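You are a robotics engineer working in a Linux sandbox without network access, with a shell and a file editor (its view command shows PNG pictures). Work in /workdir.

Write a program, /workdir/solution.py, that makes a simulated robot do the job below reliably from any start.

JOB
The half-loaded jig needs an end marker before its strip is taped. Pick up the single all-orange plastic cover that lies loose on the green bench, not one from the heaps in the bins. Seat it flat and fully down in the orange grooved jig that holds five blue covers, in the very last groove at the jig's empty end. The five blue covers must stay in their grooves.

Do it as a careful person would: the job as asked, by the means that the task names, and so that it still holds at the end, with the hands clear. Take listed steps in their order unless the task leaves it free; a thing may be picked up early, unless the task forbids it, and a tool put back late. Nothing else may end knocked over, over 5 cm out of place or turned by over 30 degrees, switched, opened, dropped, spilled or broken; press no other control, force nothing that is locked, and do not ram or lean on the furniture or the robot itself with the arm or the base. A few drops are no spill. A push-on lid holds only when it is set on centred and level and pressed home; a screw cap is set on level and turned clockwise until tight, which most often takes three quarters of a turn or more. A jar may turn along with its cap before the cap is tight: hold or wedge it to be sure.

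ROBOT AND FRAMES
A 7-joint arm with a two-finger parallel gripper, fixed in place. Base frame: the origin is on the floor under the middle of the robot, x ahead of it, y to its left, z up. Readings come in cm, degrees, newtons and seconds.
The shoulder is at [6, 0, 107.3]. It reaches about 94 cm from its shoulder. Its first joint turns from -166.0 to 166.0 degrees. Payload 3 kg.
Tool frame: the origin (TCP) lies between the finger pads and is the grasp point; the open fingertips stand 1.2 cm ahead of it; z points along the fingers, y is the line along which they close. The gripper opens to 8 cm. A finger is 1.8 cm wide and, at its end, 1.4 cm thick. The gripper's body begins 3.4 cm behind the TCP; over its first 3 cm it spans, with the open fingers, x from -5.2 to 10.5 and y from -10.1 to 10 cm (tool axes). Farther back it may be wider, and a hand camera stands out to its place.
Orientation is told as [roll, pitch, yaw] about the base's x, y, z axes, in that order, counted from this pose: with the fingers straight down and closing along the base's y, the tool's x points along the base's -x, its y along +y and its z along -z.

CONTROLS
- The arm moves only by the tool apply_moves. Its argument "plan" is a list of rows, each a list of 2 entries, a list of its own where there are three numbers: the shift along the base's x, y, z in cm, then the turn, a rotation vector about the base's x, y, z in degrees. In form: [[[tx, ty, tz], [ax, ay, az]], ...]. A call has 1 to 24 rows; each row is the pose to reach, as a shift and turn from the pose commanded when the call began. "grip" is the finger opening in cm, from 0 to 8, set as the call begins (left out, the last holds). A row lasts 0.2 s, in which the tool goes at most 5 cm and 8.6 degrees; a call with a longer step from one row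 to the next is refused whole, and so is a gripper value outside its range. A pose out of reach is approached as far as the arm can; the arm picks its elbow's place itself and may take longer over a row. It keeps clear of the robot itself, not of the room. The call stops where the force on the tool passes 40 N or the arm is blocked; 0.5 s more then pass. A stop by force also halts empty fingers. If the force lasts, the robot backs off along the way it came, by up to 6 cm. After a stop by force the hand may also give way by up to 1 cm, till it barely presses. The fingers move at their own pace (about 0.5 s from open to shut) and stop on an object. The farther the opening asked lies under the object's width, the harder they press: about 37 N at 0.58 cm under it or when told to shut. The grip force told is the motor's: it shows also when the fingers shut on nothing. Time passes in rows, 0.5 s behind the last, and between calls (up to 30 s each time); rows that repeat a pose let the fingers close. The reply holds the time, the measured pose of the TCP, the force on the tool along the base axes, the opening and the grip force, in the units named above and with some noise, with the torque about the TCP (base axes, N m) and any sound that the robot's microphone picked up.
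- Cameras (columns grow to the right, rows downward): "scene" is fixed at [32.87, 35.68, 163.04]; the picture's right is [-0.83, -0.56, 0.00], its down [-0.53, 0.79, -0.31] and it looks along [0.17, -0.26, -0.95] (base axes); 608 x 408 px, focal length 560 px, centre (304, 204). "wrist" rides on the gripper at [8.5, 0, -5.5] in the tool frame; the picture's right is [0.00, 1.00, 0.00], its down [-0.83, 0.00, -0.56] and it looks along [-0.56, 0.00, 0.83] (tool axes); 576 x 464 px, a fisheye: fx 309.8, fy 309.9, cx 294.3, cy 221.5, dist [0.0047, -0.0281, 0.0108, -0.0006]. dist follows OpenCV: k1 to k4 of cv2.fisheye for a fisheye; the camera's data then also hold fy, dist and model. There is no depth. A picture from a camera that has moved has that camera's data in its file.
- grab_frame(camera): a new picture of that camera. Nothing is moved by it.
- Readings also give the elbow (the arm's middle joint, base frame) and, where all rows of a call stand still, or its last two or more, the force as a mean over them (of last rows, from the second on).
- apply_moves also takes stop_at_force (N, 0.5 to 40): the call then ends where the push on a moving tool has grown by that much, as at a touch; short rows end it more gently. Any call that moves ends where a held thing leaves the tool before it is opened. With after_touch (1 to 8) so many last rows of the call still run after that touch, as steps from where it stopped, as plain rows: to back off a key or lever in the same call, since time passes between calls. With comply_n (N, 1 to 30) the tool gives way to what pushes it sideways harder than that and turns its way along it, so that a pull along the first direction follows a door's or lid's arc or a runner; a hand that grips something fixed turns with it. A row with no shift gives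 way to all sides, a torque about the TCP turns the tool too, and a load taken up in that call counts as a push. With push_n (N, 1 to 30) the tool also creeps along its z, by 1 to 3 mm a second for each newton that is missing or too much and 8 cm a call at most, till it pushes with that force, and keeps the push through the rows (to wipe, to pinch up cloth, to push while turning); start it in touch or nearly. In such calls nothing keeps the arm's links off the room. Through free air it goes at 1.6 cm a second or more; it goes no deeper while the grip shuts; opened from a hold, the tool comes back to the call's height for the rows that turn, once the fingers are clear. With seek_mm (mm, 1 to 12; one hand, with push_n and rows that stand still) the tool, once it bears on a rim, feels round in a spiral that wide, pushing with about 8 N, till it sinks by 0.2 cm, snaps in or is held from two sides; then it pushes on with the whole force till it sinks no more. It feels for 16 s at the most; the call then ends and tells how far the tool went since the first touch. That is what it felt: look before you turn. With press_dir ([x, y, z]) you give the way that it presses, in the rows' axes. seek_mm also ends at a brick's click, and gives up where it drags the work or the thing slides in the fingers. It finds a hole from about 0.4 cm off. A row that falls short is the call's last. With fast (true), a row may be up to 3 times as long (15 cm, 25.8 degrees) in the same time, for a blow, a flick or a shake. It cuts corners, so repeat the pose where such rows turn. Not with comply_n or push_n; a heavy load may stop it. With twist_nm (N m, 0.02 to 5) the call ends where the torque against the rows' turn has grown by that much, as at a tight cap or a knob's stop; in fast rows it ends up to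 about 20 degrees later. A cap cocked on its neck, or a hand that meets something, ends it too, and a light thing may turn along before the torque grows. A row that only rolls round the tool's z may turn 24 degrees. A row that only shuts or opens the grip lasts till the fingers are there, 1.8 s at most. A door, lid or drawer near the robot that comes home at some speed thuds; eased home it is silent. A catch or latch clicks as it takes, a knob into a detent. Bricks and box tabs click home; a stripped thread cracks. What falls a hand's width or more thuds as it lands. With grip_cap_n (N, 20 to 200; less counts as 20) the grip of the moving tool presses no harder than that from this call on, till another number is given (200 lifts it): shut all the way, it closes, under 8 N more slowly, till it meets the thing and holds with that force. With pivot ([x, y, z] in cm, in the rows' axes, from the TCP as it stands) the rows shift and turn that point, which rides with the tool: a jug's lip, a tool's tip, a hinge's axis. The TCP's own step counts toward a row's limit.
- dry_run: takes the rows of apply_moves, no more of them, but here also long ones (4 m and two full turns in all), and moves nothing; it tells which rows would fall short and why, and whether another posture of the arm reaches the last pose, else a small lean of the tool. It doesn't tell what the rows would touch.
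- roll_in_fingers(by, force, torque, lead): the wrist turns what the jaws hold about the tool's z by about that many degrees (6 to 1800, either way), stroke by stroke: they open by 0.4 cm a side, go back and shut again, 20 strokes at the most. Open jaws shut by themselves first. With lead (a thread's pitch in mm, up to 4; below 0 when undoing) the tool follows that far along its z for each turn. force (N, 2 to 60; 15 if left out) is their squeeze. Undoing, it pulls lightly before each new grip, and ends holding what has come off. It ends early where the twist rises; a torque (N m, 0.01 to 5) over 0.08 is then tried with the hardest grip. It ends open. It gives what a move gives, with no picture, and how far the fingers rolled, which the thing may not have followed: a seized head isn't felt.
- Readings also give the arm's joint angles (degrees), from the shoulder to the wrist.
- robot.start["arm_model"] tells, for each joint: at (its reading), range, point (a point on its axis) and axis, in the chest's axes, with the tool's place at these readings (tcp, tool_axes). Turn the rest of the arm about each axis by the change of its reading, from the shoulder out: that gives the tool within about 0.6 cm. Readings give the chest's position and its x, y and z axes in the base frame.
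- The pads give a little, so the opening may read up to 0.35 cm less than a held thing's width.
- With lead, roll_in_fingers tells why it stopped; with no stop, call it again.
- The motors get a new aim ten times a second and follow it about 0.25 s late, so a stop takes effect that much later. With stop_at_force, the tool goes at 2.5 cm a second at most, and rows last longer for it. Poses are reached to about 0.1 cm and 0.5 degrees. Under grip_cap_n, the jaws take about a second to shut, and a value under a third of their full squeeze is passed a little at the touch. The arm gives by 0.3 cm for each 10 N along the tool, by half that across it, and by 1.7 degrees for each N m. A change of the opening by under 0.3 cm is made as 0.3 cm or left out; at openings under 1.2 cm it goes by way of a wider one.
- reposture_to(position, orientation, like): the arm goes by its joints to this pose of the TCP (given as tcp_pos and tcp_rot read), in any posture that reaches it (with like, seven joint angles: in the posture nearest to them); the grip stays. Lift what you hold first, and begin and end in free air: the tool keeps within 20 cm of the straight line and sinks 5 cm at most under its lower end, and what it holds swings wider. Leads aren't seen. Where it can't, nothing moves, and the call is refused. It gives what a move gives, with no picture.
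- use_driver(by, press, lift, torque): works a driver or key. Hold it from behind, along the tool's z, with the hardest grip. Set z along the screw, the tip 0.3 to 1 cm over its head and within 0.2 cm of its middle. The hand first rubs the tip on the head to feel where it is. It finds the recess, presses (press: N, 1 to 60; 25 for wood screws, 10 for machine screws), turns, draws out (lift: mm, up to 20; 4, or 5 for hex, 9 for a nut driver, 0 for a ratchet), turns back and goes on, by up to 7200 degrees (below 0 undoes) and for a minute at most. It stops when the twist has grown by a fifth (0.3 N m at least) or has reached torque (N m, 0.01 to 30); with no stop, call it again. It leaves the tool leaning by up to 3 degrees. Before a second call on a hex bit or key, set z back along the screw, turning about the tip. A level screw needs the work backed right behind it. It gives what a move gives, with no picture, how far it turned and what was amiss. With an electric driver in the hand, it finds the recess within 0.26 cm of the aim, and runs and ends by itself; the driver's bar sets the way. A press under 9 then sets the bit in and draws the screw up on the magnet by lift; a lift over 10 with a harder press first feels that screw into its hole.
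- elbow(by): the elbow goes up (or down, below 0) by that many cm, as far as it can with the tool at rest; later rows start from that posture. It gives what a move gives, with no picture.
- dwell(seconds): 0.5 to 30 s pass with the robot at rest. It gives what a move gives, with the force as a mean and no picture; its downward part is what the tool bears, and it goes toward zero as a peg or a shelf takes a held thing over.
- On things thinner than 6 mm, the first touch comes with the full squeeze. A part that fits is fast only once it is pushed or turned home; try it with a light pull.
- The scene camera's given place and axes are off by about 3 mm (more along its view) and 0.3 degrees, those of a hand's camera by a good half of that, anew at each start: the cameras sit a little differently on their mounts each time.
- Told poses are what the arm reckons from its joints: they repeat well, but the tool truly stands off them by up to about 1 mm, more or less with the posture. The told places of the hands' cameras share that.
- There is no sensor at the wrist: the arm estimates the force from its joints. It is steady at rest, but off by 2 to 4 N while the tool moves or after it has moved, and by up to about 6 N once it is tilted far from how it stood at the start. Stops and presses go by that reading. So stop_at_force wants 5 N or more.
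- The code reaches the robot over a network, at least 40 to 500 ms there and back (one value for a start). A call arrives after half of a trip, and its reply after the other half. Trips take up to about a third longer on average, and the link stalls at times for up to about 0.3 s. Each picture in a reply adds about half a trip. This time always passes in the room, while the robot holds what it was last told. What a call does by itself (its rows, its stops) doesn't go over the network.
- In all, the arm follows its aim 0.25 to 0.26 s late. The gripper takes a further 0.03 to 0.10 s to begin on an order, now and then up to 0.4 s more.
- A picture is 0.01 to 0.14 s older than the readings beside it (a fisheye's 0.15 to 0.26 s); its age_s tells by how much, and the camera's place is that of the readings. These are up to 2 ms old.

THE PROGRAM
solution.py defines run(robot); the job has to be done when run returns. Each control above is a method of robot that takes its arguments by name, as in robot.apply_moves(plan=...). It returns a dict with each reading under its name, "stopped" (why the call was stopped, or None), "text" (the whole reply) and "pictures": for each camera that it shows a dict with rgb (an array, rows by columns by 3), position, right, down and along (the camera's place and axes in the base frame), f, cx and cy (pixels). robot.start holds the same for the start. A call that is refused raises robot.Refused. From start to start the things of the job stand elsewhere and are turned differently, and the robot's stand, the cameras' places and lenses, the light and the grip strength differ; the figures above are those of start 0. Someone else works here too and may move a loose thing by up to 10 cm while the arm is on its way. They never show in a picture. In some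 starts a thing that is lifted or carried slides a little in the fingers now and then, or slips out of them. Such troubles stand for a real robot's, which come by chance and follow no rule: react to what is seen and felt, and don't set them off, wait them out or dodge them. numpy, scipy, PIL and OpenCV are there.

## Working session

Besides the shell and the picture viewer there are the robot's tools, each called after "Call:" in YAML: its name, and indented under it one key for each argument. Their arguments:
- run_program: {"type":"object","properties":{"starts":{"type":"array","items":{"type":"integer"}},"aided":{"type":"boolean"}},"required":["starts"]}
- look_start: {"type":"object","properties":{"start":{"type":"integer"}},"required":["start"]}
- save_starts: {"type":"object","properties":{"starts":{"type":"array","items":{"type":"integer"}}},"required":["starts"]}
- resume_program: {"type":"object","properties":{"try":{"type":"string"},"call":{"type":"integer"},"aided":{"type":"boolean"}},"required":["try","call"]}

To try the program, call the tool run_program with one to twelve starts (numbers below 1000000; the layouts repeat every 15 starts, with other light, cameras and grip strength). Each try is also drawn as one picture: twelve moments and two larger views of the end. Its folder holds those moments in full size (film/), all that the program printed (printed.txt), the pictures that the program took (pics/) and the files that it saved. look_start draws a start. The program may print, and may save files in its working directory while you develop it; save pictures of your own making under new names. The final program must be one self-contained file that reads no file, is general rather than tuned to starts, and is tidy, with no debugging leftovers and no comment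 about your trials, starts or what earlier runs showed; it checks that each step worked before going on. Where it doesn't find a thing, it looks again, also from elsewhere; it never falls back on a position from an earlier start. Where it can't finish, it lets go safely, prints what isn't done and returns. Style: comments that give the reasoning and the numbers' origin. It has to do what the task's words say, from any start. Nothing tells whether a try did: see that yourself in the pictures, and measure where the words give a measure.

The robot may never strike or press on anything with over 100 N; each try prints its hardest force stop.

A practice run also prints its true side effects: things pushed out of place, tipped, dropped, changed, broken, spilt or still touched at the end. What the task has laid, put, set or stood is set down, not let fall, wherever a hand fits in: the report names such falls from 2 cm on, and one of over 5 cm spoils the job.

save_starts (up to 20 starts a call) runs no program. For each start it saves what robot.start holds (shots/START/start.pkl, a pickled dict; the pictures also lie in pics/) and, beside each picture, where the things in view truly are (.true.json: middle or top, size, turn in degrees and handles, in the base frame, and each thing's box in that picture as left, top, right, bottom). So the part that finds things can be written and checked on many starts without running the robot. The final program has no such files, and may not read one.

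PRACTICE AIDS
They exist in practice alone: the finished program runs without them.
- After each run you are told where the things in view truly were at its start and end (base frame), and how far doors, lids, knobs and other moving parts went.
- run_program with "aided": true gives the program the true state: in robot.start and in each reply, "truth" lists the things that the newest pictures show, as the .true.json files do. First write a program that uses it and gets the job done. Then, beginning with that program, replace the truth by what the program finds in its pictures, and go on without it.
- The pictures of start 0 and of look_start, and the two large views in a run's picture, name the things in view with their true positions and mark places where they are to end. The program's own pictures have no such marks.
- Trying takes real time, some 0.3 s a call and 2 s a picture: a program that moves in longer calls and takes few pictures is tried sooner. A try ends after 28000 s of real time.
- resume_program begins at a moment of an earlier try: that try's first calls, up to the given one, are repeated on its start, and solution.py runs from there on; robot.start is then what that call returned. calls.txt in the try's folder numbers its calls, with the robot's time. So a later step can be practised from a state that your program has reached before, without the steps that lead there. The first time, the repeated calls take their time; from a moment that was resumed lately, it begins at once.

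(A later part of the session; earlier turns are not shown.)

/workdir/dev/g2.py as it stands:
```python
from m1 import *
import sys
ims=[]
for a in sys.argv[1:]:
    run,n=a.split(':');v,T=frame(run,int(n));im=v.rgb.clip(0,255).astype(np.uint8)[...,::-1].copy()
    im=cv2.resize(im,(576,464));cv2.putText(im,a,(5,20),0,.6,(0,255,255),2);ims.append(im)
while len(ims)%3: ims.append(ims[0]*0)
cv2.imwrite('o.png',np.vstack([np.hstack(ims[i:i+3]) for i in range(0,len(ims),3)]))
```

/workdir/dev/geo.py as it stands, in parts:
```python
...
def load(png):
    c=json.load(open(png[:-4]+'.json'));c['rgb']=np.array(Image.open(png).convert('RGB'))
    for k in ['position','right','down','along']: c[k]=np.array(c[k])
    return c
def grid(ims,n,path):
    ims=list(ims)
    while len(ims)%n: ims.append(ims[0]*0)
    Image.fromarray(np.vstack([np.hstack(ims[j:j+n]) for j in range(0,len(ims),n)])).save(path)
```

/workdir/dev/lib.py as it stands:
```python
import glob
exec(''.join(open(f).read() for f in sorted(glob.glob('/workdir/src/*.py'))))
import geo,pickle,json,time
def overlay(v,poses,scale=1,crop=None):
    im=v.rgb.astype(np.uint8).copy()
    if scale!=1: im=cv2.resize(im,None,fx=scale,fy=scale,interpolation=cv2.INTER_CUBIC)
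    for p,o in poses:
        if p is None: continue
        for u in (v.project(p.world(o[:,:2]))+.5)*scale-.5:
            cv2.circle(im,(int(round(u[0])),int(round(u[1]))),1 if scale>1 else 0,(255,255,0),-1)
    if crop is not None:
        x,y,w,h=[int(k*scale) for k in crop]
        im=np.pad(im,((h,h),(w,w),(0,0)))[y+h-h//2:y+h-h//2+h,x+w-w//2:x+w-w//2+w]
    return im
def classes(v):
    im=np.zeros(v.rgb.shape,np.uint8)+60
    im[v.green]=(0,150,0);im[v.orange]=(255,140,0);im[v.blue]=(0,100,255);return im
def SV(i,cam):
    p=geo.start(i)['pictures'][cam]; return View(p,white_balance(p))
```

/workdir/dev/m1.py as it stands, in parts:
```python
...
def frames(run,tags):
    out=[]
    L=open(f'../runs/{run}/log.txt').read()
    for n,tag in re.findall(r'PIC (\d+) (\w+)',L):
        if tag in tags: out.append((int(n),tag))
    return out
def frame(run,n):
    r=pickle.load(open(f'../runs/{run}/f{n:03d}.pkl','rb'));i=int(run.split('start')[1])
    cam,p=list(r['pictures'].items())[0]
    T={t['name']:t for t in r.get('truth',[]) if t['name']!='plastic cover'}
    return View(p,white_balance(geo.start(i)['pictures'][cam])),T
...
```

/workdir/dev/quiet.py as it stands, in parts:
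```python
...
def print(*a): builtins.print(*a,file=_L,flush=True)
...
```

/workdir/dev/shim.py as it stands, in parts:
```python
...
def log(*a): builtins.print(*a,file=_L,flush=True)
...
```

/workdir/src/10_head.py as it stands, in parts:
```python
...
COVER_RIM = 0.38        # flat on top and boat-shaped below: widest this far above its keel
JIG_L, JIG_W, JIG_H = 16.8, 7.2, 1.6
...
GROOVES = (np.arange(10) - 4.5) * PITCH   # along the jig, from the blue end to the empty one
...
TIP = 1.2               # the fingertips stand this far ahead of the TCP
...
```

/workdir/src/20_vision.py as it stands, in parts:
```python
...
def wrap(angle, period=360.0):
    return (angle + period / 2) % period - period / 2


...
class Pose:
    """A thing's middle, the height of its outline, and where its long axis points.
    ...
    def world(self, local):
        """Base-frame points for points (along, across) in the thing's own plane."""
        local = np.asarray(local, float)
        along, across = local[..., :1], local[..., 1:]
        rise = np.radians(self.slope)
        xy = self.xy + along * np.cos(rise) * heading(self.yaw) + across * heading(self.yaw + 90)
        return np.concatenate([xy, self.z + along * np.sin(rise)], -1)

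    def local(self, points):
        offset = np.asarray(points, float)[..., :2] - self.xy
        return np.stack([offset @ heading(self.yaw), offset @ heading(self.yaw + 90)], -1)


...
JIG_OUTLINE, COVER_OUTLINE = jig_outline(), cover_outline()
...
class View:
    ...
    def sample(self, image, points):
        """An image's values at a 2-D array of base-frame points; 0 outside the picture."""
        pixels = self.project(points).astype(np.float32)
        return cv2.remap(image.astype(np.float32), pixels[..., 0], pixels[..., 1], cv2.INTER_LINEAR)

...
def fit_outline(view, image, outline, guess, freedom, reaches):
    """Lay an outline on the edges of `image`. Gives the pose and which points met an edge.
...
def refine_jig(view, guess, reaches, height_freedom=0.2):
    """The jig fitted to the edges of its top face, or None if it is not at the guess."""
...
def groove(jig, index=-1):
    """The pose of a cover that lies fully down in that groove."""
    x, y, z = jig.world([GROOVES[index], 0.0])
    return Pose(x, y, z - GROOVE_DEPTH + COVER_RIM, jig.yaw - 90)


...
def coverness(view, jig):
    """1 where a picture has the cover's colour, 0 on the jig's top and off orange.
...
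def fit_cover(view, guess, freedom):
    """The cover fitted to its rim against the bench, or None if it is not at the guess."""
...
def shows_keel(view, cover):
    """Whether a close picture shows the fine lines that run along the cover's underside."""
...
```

```bash
cd /workdir/dev; python - <<'EOF'
from m1 import *
a=[]
for i in [0,2,3,8,9,13,17,19,21]:
    run=f'026_start{i}';a.append(f"{run}:{frames(run,['B'])[0][0]}")
import os;os.system('python g2.py '+' '.join(a))
EOF
```

```text
(no output)
```

View /workdir/dev/o.png

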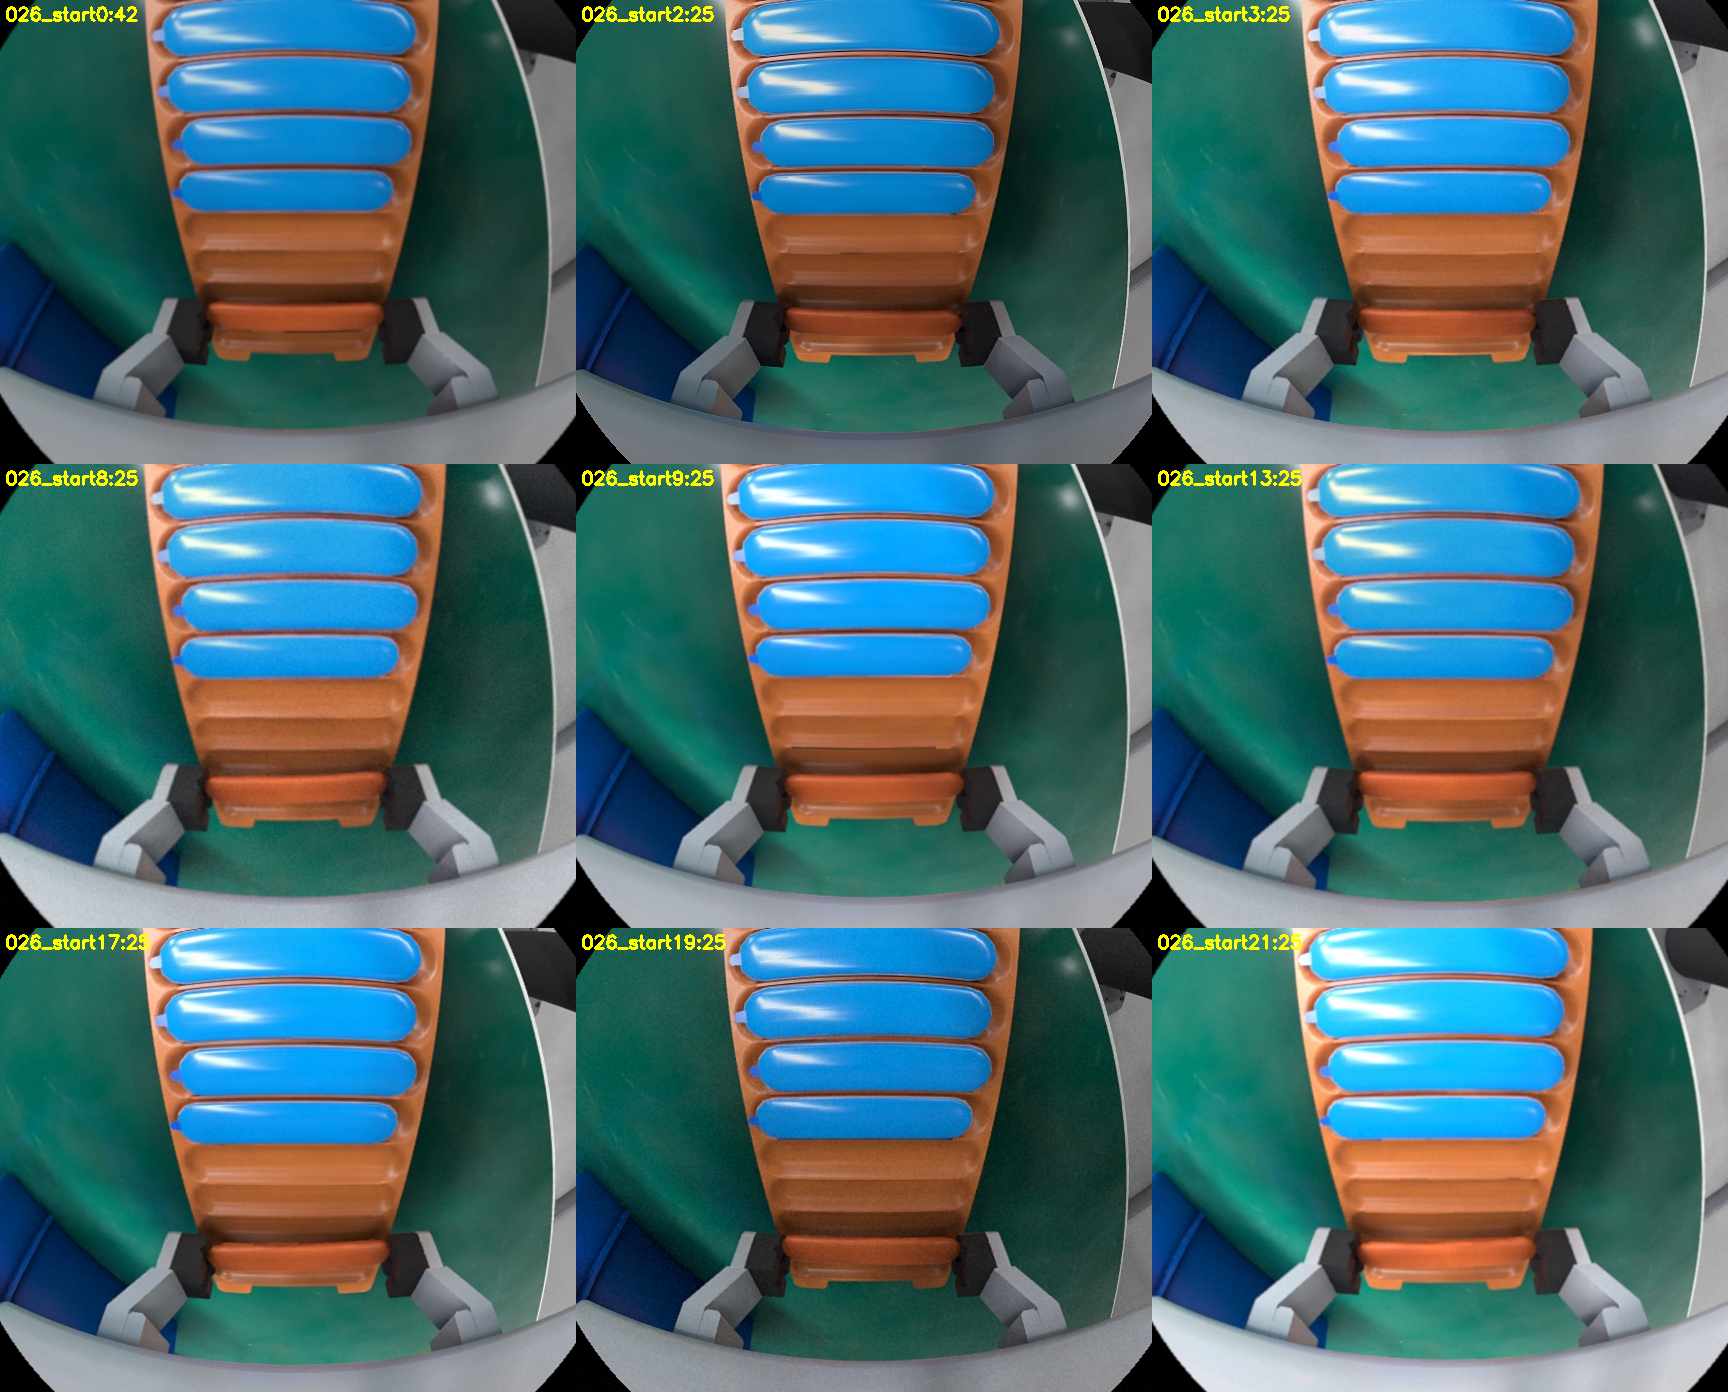

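```bash
cd /workdir/dev; cat > k2.py <<'EOF'
from m1 import *
import sys
def fit_held(view,jig,guess,freedom,wid=0.125):
    image=cv2.GaussianBlur(coverness(view,jig).astype(np.float32),(0,0),0.8)
    outline = COVER_OUTLINE + COVER_OUTLINE[:, 3:] * [0, wid, 0, 0]
    cover, met = fit_outline(view, image, outline, guess, freedom, (1.0, 0.5, 0.3, 0.25))
    return cover,met.mean()
ims=[]
for i in [0,2,3,8,9,13,17,19,21,22]:
    run=f'026_start{i}';L=open(f'../runs/{run}/log.txt').read()
    jig0=None;rows=[]
    for n,tag,pos,yaw,bench,op in re.findall(r'PIC (\d+) (\w) (\[.*\]) (\S+) (\S+) (\S+)',L):
        if tag=='A': continue
        pos=np.array(eval(pos));yaw=float(yaw);bench=float(bench)
        if float(op)<5: continue
        v,T=frame(run,int(n));g=T['tenth groove of jig 2'];c=T['filmless cover']
        G=Pose(*g['top'],g['yaw']+90)
        j=Pose(*G.world([-GROOVES[-1]+.2,.2])[:2],77.6,G.yaw+.5)
        jig=refine_jig(v,j,(1,.6,.3,.2))
        if jig is None: print(i,tag,'no jig');continue
        height=pos[2]-(bench+TIP)+jig.z-JIG_H+COVER_RIM
        guess=Pose(*pos[:2],height,yaw+90);fr=(0.5,0.5,0.15,1.0,1.5)
        if tag=='D': held,m=fit_cover(v,guess,fr),1
        else: held,m=fit_held(v,jig,guess,fr)
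        if tag=='B' and len(ims)<9:
            ims.append(overlay(v,[(jig,JIG_OUTLINE),(held,COVER_OUTLINE)],2,(294,310,280,130)))
            ims.append(np.dstack([cv2.resize(coverness(v,jig)*255,None,fx=2,fy=2)[620-130:620+130,588-280:588+280].astype(np.uint8)]*3))
        held=held or guess
        goal=groove(jig);y=yaw+wrap(goal.yaw-held.yaw,180)
        xy=Pose(*goal.xy,0,y).world(-Pose(*pos,yaw).local(held.xy))
        print(i,n,tag,'goal',G.local(xy).round(2),'yaw %.2f'%wrap(y-G.yaw,180),'| jig',G.local(goal.xy).round(2),'z%.2f'%jig.z,'| held',Pose(*pos,yaw).local(held.xy).round(2),'dz%.2f'%(held.z-height),'m%.2f'%m,'true',Pose(*pos,yaw).local(c['centre']).round(1),'keel',shows_keel(v,held),c['tilt'])
geo.grid(ims,2,'o.png')
EOF
python k2.py
```

```text
0 42 B goal [0.26 0.  ] yaw 0.07 | jig [0.07 0.02] z77.54 | held [-0.19  0.02] dz0.10 m0.89 true [-0.1 -0. ] keel False 0
0 44 C goal [ 0.28 -0.  ] yaw 0.08 | jig [0.05 0.01] z77.54 | held [-0.23  0.01] dz0.09 m0.86 true [-0.2  0. ] keel False 0
0 86 B goal [0.19 0.  ] yaw -0.10 | jig [0.06 0.04] z77.55 | held [-0.13  0.03] dz-0.12 m0.89 true [0.  0.1] keel False 0
0 88 C goal [0.19 0.05] yaw -0.27 | jig [0.04 0.04] z77.54 | held [-0.15 -0.01] dz-0.07 m0.89 true [ 0. -0.] keel False 0
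0 90 E goal [ 0.15 -0.  ] yaw 0.19 | jig [0.1  0.07] z77.57 | held [-0.05  0.07] dz-0.15 m0.90 true [ 0.1 -0. ] keel False 0
0 93 D goal [0.19 0.03] yaw -0.01 | jig [0.03 0.04] z77.54 | held [-0.16  0.01] dz-0.08 m1.00 true [-0. -0.] keel False 0
2 25 B goal [0.14 0.  ] yaw 0.61 | jig [0.06 0.02] z77.59 | held [-0.09  0.02] dz0.10 m0.90 true [-0.1  0. ] keel False 2
2 27 C goal [ 0.15 -0.  ] yaw 0.50 | jig [ 0.08 -0.02] z77.58 | held [-0.07 -0.01] dz0.12 m0.89 true [-0.1 -0. ] keel False 2
2 29 E goal [ 0.14 -0.01] yaw 0.72 | jig [ 0.08 -0.  ] z77.61 | held [-0.05  0.  ] dz0.09 m0.86 true [-0. -0.] keel False 2
2 32 D goal [0.09 0.  ] yaw 0.53 | jig [0.07 0.01] z77.59 | held [-0.02  0.01] dz0.12 m1.00 true [-0.1 -0.1] keel False 2
3 25 B goal [0.06 0.05] yaw 0.31 | jig [-0.11 -0.06] z77.61 | held [-0.17 -0.11] dz0.15 m0.91 true [ 0. -0.] keel False 1
3 27 C goal [0.07 0.04] yaw 0.47 | jig [-0.05 -0.08] z77.62 | held [-0.12 -0.12] dz0.14 m0.90 true [0.  0.1] keel False 1
3 29 E goal [0.11 0.04] yaw 0.66 | jig [-0.08 -0.05] z77.61 | held [-0.19 -0.09] dz0.14 m0.88 true [ 0.1 -0. ] keel False 1
3 32 D goal [0.02 0.05] yaw 0.65 | jig [-0.07 -0.02] z77.61 | held [-0.09 -0.07] dz0.15 m1.00 true [ 0.1 -0.1] keel False 1
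8 25 B goal [0.22 0.02] yaw -0.12 | jig [0.07 0.06] z77.67 | held [-0.15  0.03] dz0.22 m0.96 true [-0.1 -0. ] keel False 2
8 27 C goal [0.19 0.02] yaw -0.31 | jig [0.06 0.07] z77.65 | held [-0.12  0.05] dz0.23 m0.89 true [-0.1 -0.1] keel False 2
8 29 E goal [0.25 0.01] yaw -0.43 | jig [0.07 0.05] z77.65 | held [-0.18  0.04] dz0.22 m0.88 true [-0.2  0. ] keel False 2
8 32 D goal [0.22 0.01] yaw -0.46 | jig [0.1  0.06] z77.63 | held [-0.12  0.05] dz0.22 m1.00 true [-0.2  0. ] keel False 2
9 25 B goal [0.24 0.03] yaw 0.15 | jig [0.11 0.21] z77.65 | held [-0.13  0.18] dz0.11 m0.95 true [-0.2 -0. ] keel False 1
9 27 C goal [0.16 0.03] yaw -0.20 | jig [0.1  0.21] z77.65 | held [-0.07  0.17] dz0.10 m0.91 true [-0.1 -0. ] keel False 1
9 29 E goal [0.27 0.03] yaw 0.01 | jig [0.11 0.2 ] z77.62 | held [-0.16  0.17] dz0.14 m0.91 true [-0.2 -0. ] keel False 1
9 32 D goal [0.24 0.03] yaw 0.37 | jig [0.12 0.2 ] z77.64 | held [-0.13  0.17] dz0.19 m1.00 true [-0.2 -0. ] keel False 1
13 25 B goal [0.31 0.02] yaw 0.25 | jig [ 0.08 -0.01] z77.75 | held [-0.24 -0.02] dz0.05 m0.95 true [-0.1  0. ] keel False 0
13 27 C goal [ 0.27 -0.01] yaw 0.23 | jig [ 0.07 -0.02] z77.72 | held [-0.2  -0.01] dz0.02 m0.94 true [-0.1  0.1] keel False 0
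13 29 E goal [0.27 0.03] yaw 0.22 | jig [ 0.08 -0.02] z77.73 | held [-0.19 -0.05] dz0.03 m0.95 true [-0.2 -0. ] keel False 0
13 52 B goal [ 0.14 -0.04] yaw -0.97 | jig [-0.03 -0.05] z77.74 | held [-0.17 -0.02] dz-0.05 m0.94 true [-0.1 -0. ] keel True 180
13 54 C goal [ 0.13 -0.03] yaw -0.99 | jig [-0.01 -0.04] z77.71 | held [-0.14 -0.02] dz-0.08 m0.93 true [-0.   0.1] keel False 180
13 56 E goal [ 0.16 -0.02] yaw -0.74 | jig [ 0.01 -0.05] z77.73 | held [-0.14 -0.03] dz-0.04 m0.95 true [-0. -0.] keel True 180
13 59 D goal [ 0.19 -0.04] yaw -1.01 | jig [-0.01 -0.06] z77.72 | held [-0.2  -0.02] dz0.02 m1.00 true [0. 0.] keel True 179
13 107 B goal [ 0.22 -0.03] yaw -0.25 | jig [-0.02 -0.05] z77.73 | held [-0.24 -0.02] dz0.01 m0.95 true [-0.1  0. ] keel False 178
13 109 C goal [ 0.16 -0.04] yaw -0.43 | jig [ 0.01 -0.04] z77.72 | held [-0.14 -0.  ] dz-0.05 m0.95 true [-0.  0.] keel False 178
13 111 E goal [ 0.24 -0.02] yaw -0.44 | jig [-0.01 -0.04] z77.73 | held [-0.25 -0.03] dz0.03 m0.94 true [-0.1 -0. ] keel False 178
13 114 D goal [ 0.2 -0. ] yaw -0.68 | jig [ 0.   -0.06] z77.72 | held [-0.2  -0.06] dz0.06 m1.00 true [-0.1  0. ] keel False 178
17 25 B goal [0.31 0.05] yaw -0.55 | jig [0.06 0.23] z77.70 | held [-0.25  0.18] dz0.29 m0.91 true [-0.2 -0.1] keel False 2
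17 27 C goal [0.27 0.04] yaw -0.14 | jig [0.07 0.24] z77.68 | held [-0.21  0.2 ] dz0.30 m0.86 true [-0.2 -0. ] keel False 2
17 29 E goal [0.32 0.01] yaw -0.25 | jig [0.06 0.26] z77.68 | held [-0.26  0.25] dz0.28 m0.91 true [-0.2 -0. ] keel False 2
17 32 D goal [0.28 0.03] yaw -0.33 | jig [0.06 0.25] z77.67 | held [-0.22  0.22] dz0.34 m1.00 true [-0.2 -0. ] keel False 2
19 25 B goal [0.33 0.01] yaw -0.53 | jig [0.22 0.07] z77.56 | held [-0.11  0.06] dz0.15 m0.90 true [-0.3  0. ] keel False 2
19 27 C goal [0.29 0.03] yaw -0.65 | jig [0.19 0.08] z77.55 | held [-0.1   0.05] dz0.14 m0.88 true [-0.2 -0. ] keel False 2
19 29 E goal [0.37 0.03] yaw -0.48 | jig [0.19 0.1 ] z77.54 | held [-0.17  0.06] dz0.16 m0.91 true [-0.2  0. ] keel False 2
19 32 D goal [0.34 0.  ] yaw -0.73 | jig [0.22 0.07] z77.53 | held [-0.12  0.07] dz0.20 m1.00 true [-0.2 -0. ] keel False 2
21 25 B goal [0.09 0.03] yaw -0.47 | jig [0.02 0.09] z77.63 | held [-0.07  0.06] dz0.22 m0.91 true [-0. -0.] keel False 2
21 27 C goal [0.13 0.01] yaw -0.17 | jig [0.01 0.08] z77.65 | held [-0.11  0.07] dz0.21 m0.90 true [-0.  0.] keel False 2
21 29 E goal [0.22 0.02] yaw 0.04 | jig [0.01 0.1 ] z77.65 | held [-0.21  0.09] dz0.28 m0.89 true [-0. -0.] keel False 2
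21 32 D goal [0.12 0.05] yaw -0.49 | jig [0.07 0.1 ] z77.63 | held [-0.05  0.05] dz0.27 m1.00 true [-0.1 -0.1] keel False 2
22 25 B goal [-0.17 -0.  ] yaw 1.73 | jig [-0.29 -0.2 ] z77.65 | held [-0.13 -0.19] dz0.40 m0.96 true [ 0.2 -0.1] keel False 4
22 27 C goal [-0.19  0.02] yaw 1.67 | jig [-0.32 -0.23] z77.65 | held [-0.13 -0.25] dz0.40 m0.96 true [ 0.2 -0. ] keel False 4
22 29 E goal [-0.12  0.02] yaw 1.74 | jig [-0.25 -0.25] z77.64 | held [-0.14 -0.26] dz0.39 m0.89 true [ 0.2 -0.1] keel False 4
22 32 D goal [-0.17  0.02] yaw 1.46 | jig [-0.26 -0.22] z77.60 | held [-0.1  -0.24] dz0.46 m1.00 true [ 0.3 -0. ] keel False 4
```

```bash
cd /workdir/dev; grep -n "look wrist" ../runs/026_start13/log.txt | cut -c1-90 | sed -n 18,36p; python - <<'EOF'
from m1 import *
ims=[]
for run,n in [('026_start13',18),('026_start13',52),('026_start13',107),('026_start13',100),('026_start13',97),('026_start13',25)]:
    try: v,T=frame(run,n)
    except Exception as e: print(e);continue
    ims.append(cv2.resize((v.rgb[270:370,180:410]*1.3).clip(0,255).astype(np.uint8),None,fx=3,fy=3,interpolation=cv2.INTER_CUBIC))
geo.grid(ims,2,'o.png')
EOF
```

```text
76:  [59] look wrist T [8.2, 68.7, 80.6] y57 t179 z[80.3, 80.9] rel(0.1,1.0)
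80:  [62] look wrist T [8.2, 68.7, 80.6] y57 t179 z[80.3, 80.9] rel(0.1,1.0)
91:  [70] look wrist T [0.2, 64.7, 76.2] y56 t180 z[76.0, 76.5] rel(-7.7,5.4)
95:  [73] look wrist T [0.2, 64.7, 76.2] y56 t180 z[76.0, 76.5] rel(-7.7,5.4)
99:  [76] look wrist T [0.2, 64.7, 76.2] y56 t180 z[76.0, 76.5] rel(-7.7,5.4)
103:  [79] look wrist T [0.2, 64.7, 76.2] y56 t180 z[76.0, 76.5] rel(-7.7,5.4)
107:  [82] look wrist T [0.2, 64.7, 76.2] y56 t180 z[76.0, 76.5] rel(-7.7,5.4)
114:  [88] look wrist T [0.4, 64.5, 76.2] y56 t180 z[76.0, 76.5] rel(-7.8,5.1)
118:  [91] look wrist T [0.4, 64.5, 76.2] y56 t180 z[76.0, 76.5] rel(-7.8,5.1)
122:  [94] look wrist T [0.4, 64.5, 76.2] y56 t180 z[76.0, 76.5] rel(-7.8,5.1)
126:  [97] look wrist T [0.4, 64.5, 76.2] y56 t180 z[76.0, 76.5] rel(-7.8,5.1)
130:  [100] look wrist T [0.4, 64.5, 76.2] y56 t180 z[76.0, 76.5] rel(-7.8,5.1)
134:  [103] look wrist T [0.5, 64.5, 80.6] y56 t178 z[80.2, 81.0] rel(-7.7,5.0)
139:  [107] look wrist T [11.5, 66.4, 78.7] y56 t178 z[78.3, 79.0] rel(-0.0,-3.0)
142:  [109] look wrist T [12.7, 65.6, 78.7] y56 t178 z[78.3, 79.0] rel(-0.0,-4.5)
145:  [111] look wrist T [10.3, 67.2, 78.6] y56 t178 z[78.3, 79.0] rel(-0.0,-1.6)
149:  [114] look wrist T [8.2, 68.6, 80.6] y56 t178 z[80.3, 81.0] rel(-0.0,0.9)
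153:  [117] look wrist T [8.2, 68.6, 80.6] y56 t178 z[80.3, 81.0] rel(-0.0,0.9)
162:  [124] look wrist T [8.9, 68.3, 77.7] y55 t166 z[77.3, 78.1] rel(0.1,0.2)
```

View /workdir/dev/o.png

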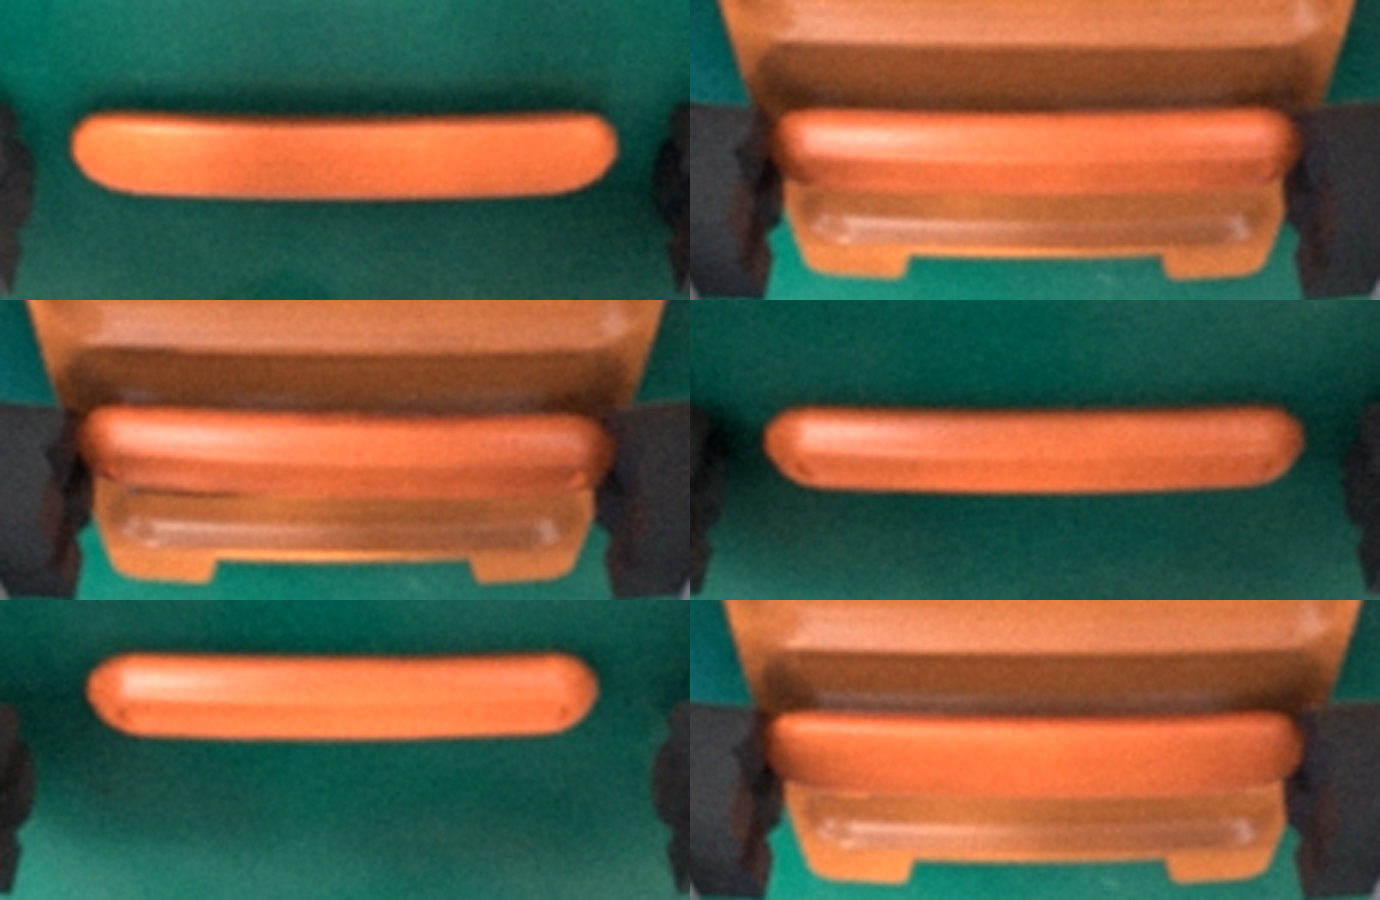

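```bash
cd /workdir/dev; cat > k3.py <<'EOF'
from m1 import *
import os
D=[]
for f in sorted(glob.glob('../runs/*/f*.pkl')):
    run=f.split('/')[2];n=int(f[-7:-4])
    r=pickle.load(open(f,'rb'))
    if 'pictures' not in r or 'wrist' not in r['pictures']: continue
    T=[t for t in r.get('truth',[]) or [] if t['name'].startswith('filmless')]
    p=r['pictures']['wrist']
    if not T or p['position'][2]>84.5 or T[0]['centre'][2]>76.35 or abs(p['along'][2]+.83)>.02: continue
    c=T[0];ax=np.array([p['right'],p['down'],p['along']]);x=-0.83*ax[1]-0.56*ax[2];tcp=np.array(p['position'])-8.5*x
    if np.linalg.norm(tcp[:2]-c['centre'][:2])>.8 or abs(wrap(np.degrees(np.arctan2(x[1],x[0]))+90-c['yaw'],180))>10: continue
    v,_=frame(run,n)
    cv=fit_cover(v,Pose(*c['centre'][:2],76.38,c['yaw']),(1,1,.05,8,1e-3))
    if cv is None: continue
    cv.yaw=np.degrees(np.arctan2(x[1],x[0]))+90+wrap(cv.yaw-np.degrees(np.arctan2(x[1],x[0]))-90,180)
    along, across = np.arange(-3.2, 3.2, 0.03), np.arange(-0.9, 0.91, 0.03)
    P=cv.world(np.stack(np.meshgrid(along, across), -1))
    D.append((run,n,c['tilt'],np.stack([v.sample(v.rgb[...,k],P) for k in range(3)],-1)))
pickle.dump(D,open('keel.pkl','wb'));print(len(D),sum(d[2]>90 for d in D))
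EOF
python k3.py; cat > k4.py <<'EOF'
from lib import *
D=pickle.load(open('keel.pkl','rb'))
along, across = np.arange(-3.2, 3.2, 0.03), np.arange(-0.9, 0.91, 0.03)
dn=np.array([d[2]>90 for d in D])
res=[]
for ch in (0,1,2):
  for sg in (1.5,2,2.5,3):
    for order in (2,3):
      for lo,hi in ((-.25,.25),(-.3,.1),(-.4,0),(-.3,0),(-.2,.1),(-.1,.3),(0,.3)):
        for kind in ('rms','max','min'):
            s=[]
            for d in D:
                pr=np.log(d[3][:,np.abs(along)<2.2,ch]+5).mean(1);l=gaussian_filter1d(pr,sg,order=order)[(across>lo)&(across<hi)]
                s.append(np.sqrt((l**2).mean()) if kind=='rms' else l.max() if kind=='max' else -l.min())
            s=np.array(s);u,w=s[~dn],s[dn]
            res.append(((w.min()-u.max())/(np.median(w)-np.median(u)+1e-9) if np.median(w)>np.median(u) else -9,(w>u.max()).mean(),ch,sg,order,lo,hi,kind,u.max(),w.min(),np.median(u),np.median(w)))
for r in sorted(res,reverse=True)[:10]: print([round(float(x),4) if not isinstance(x,str) else x for x in r])
print([ (d[0],d[1]) for d in D if d[2]>90])
EOF
python k4.py
```

```text
Traceback (most recent call last):
  File "/workdir/dev/k3.py", line 5, in <module>
    run=f.split('/')[2];n=int(f[-7:-4])
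                          ~~~^^^^^^^^^^
ValueError: invalid literal for int() with base 10: '0/f'
Traceback (most recent call last):
  File "/workdir/dev/k4.py", line 2, in <module>
    D=pickle.load(open('keel.pkl','rb'))
                  ~~~~^^^^^^^^^^^^^^^^^
FileNotFoundError: [Errno 2] No such file or directory: 'keel.pkl'
```

```bash
cd /workdir/dev; sed -i "s#'../runs/\*/f\*.pkl'#'../runs/*/f[0-9][0-9][0-9].pkl'#" k3.py; python k3.py; python k4.py
```

```text
167 20
[0.3897, 1.0, 1.0, 3.0, 2.0, 0.0, 0.3, 'rms', 0.0013, 0.0024, 0.0004, 0.0033]
[0.3888, 1.0, 2.0, 3.0, 2.0, 0.0, 0.3, 'rms', 0.0023, 0.0041, 0.0007, 0.0054]
[0.3507, 1.0, 2.0, 2.5, 2.0, 0.0, 0.3, 'rms', 0.0032, 0.005, 0.0009, 0.0061]
[0.3386, 1.0, 1.0, 2.0, 2.0, -0.2, 0.1, 'min', 0.0028, 0.0054, 0.0009, 0.0086]
[0.3238, 1.0, 1.0, 2.5, 2.0, -0.25, 0.25, 'rms', 0.0017, 0.0028, 0.0007, 0.004]
[0.3208, 1.0, 1.0, 2.5, 2.0, -0.2, 0.1, 'rms', 0.0017, 0.0027, 0.0006, 0.0039]
[0.3175, 1.0, 1.0, 3.0, 2.0, -0.1, 0.3, 'rms', 0.0013, 0.0023, 0.0004, 0.0033]
[0.3174, 1.0, 2.0, 3.0, 2.0, -0.1, 0.3, 'rms', 0.0026, 0.0039, 0.0008, 0.0049]
[0.3099, 1.0, 1.0, 3.0, 3.0, -0.1, 0.3, 'max', 0.0007, 0.0012, 0.0002, 0.0017]
[0.305, 1.0, 0.0, 3.0, 2.0, -0.25, 0.25, 'rms', 0.0009, 0.0013, 0.0004, 0.0018]
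[('016_start21', 329), ('016_start21', 332), ('016_start5', 60), ('016_start5', 64), ('016_start5', 104), ('016_start5', 107), ('022_start0', 60), ('022_start0', 63), ('022_start0', 83), ('022_start0', 86), ('022_start5', 61), ('022_start5', 65), ('022_start5', 110), ('022_start5', 113), ('022_start5', 206), ('022_start5', 209), ('022_start5', 415), ('022_start5', 418), ('026_start13', 97), ('026_start13', 100)]
```

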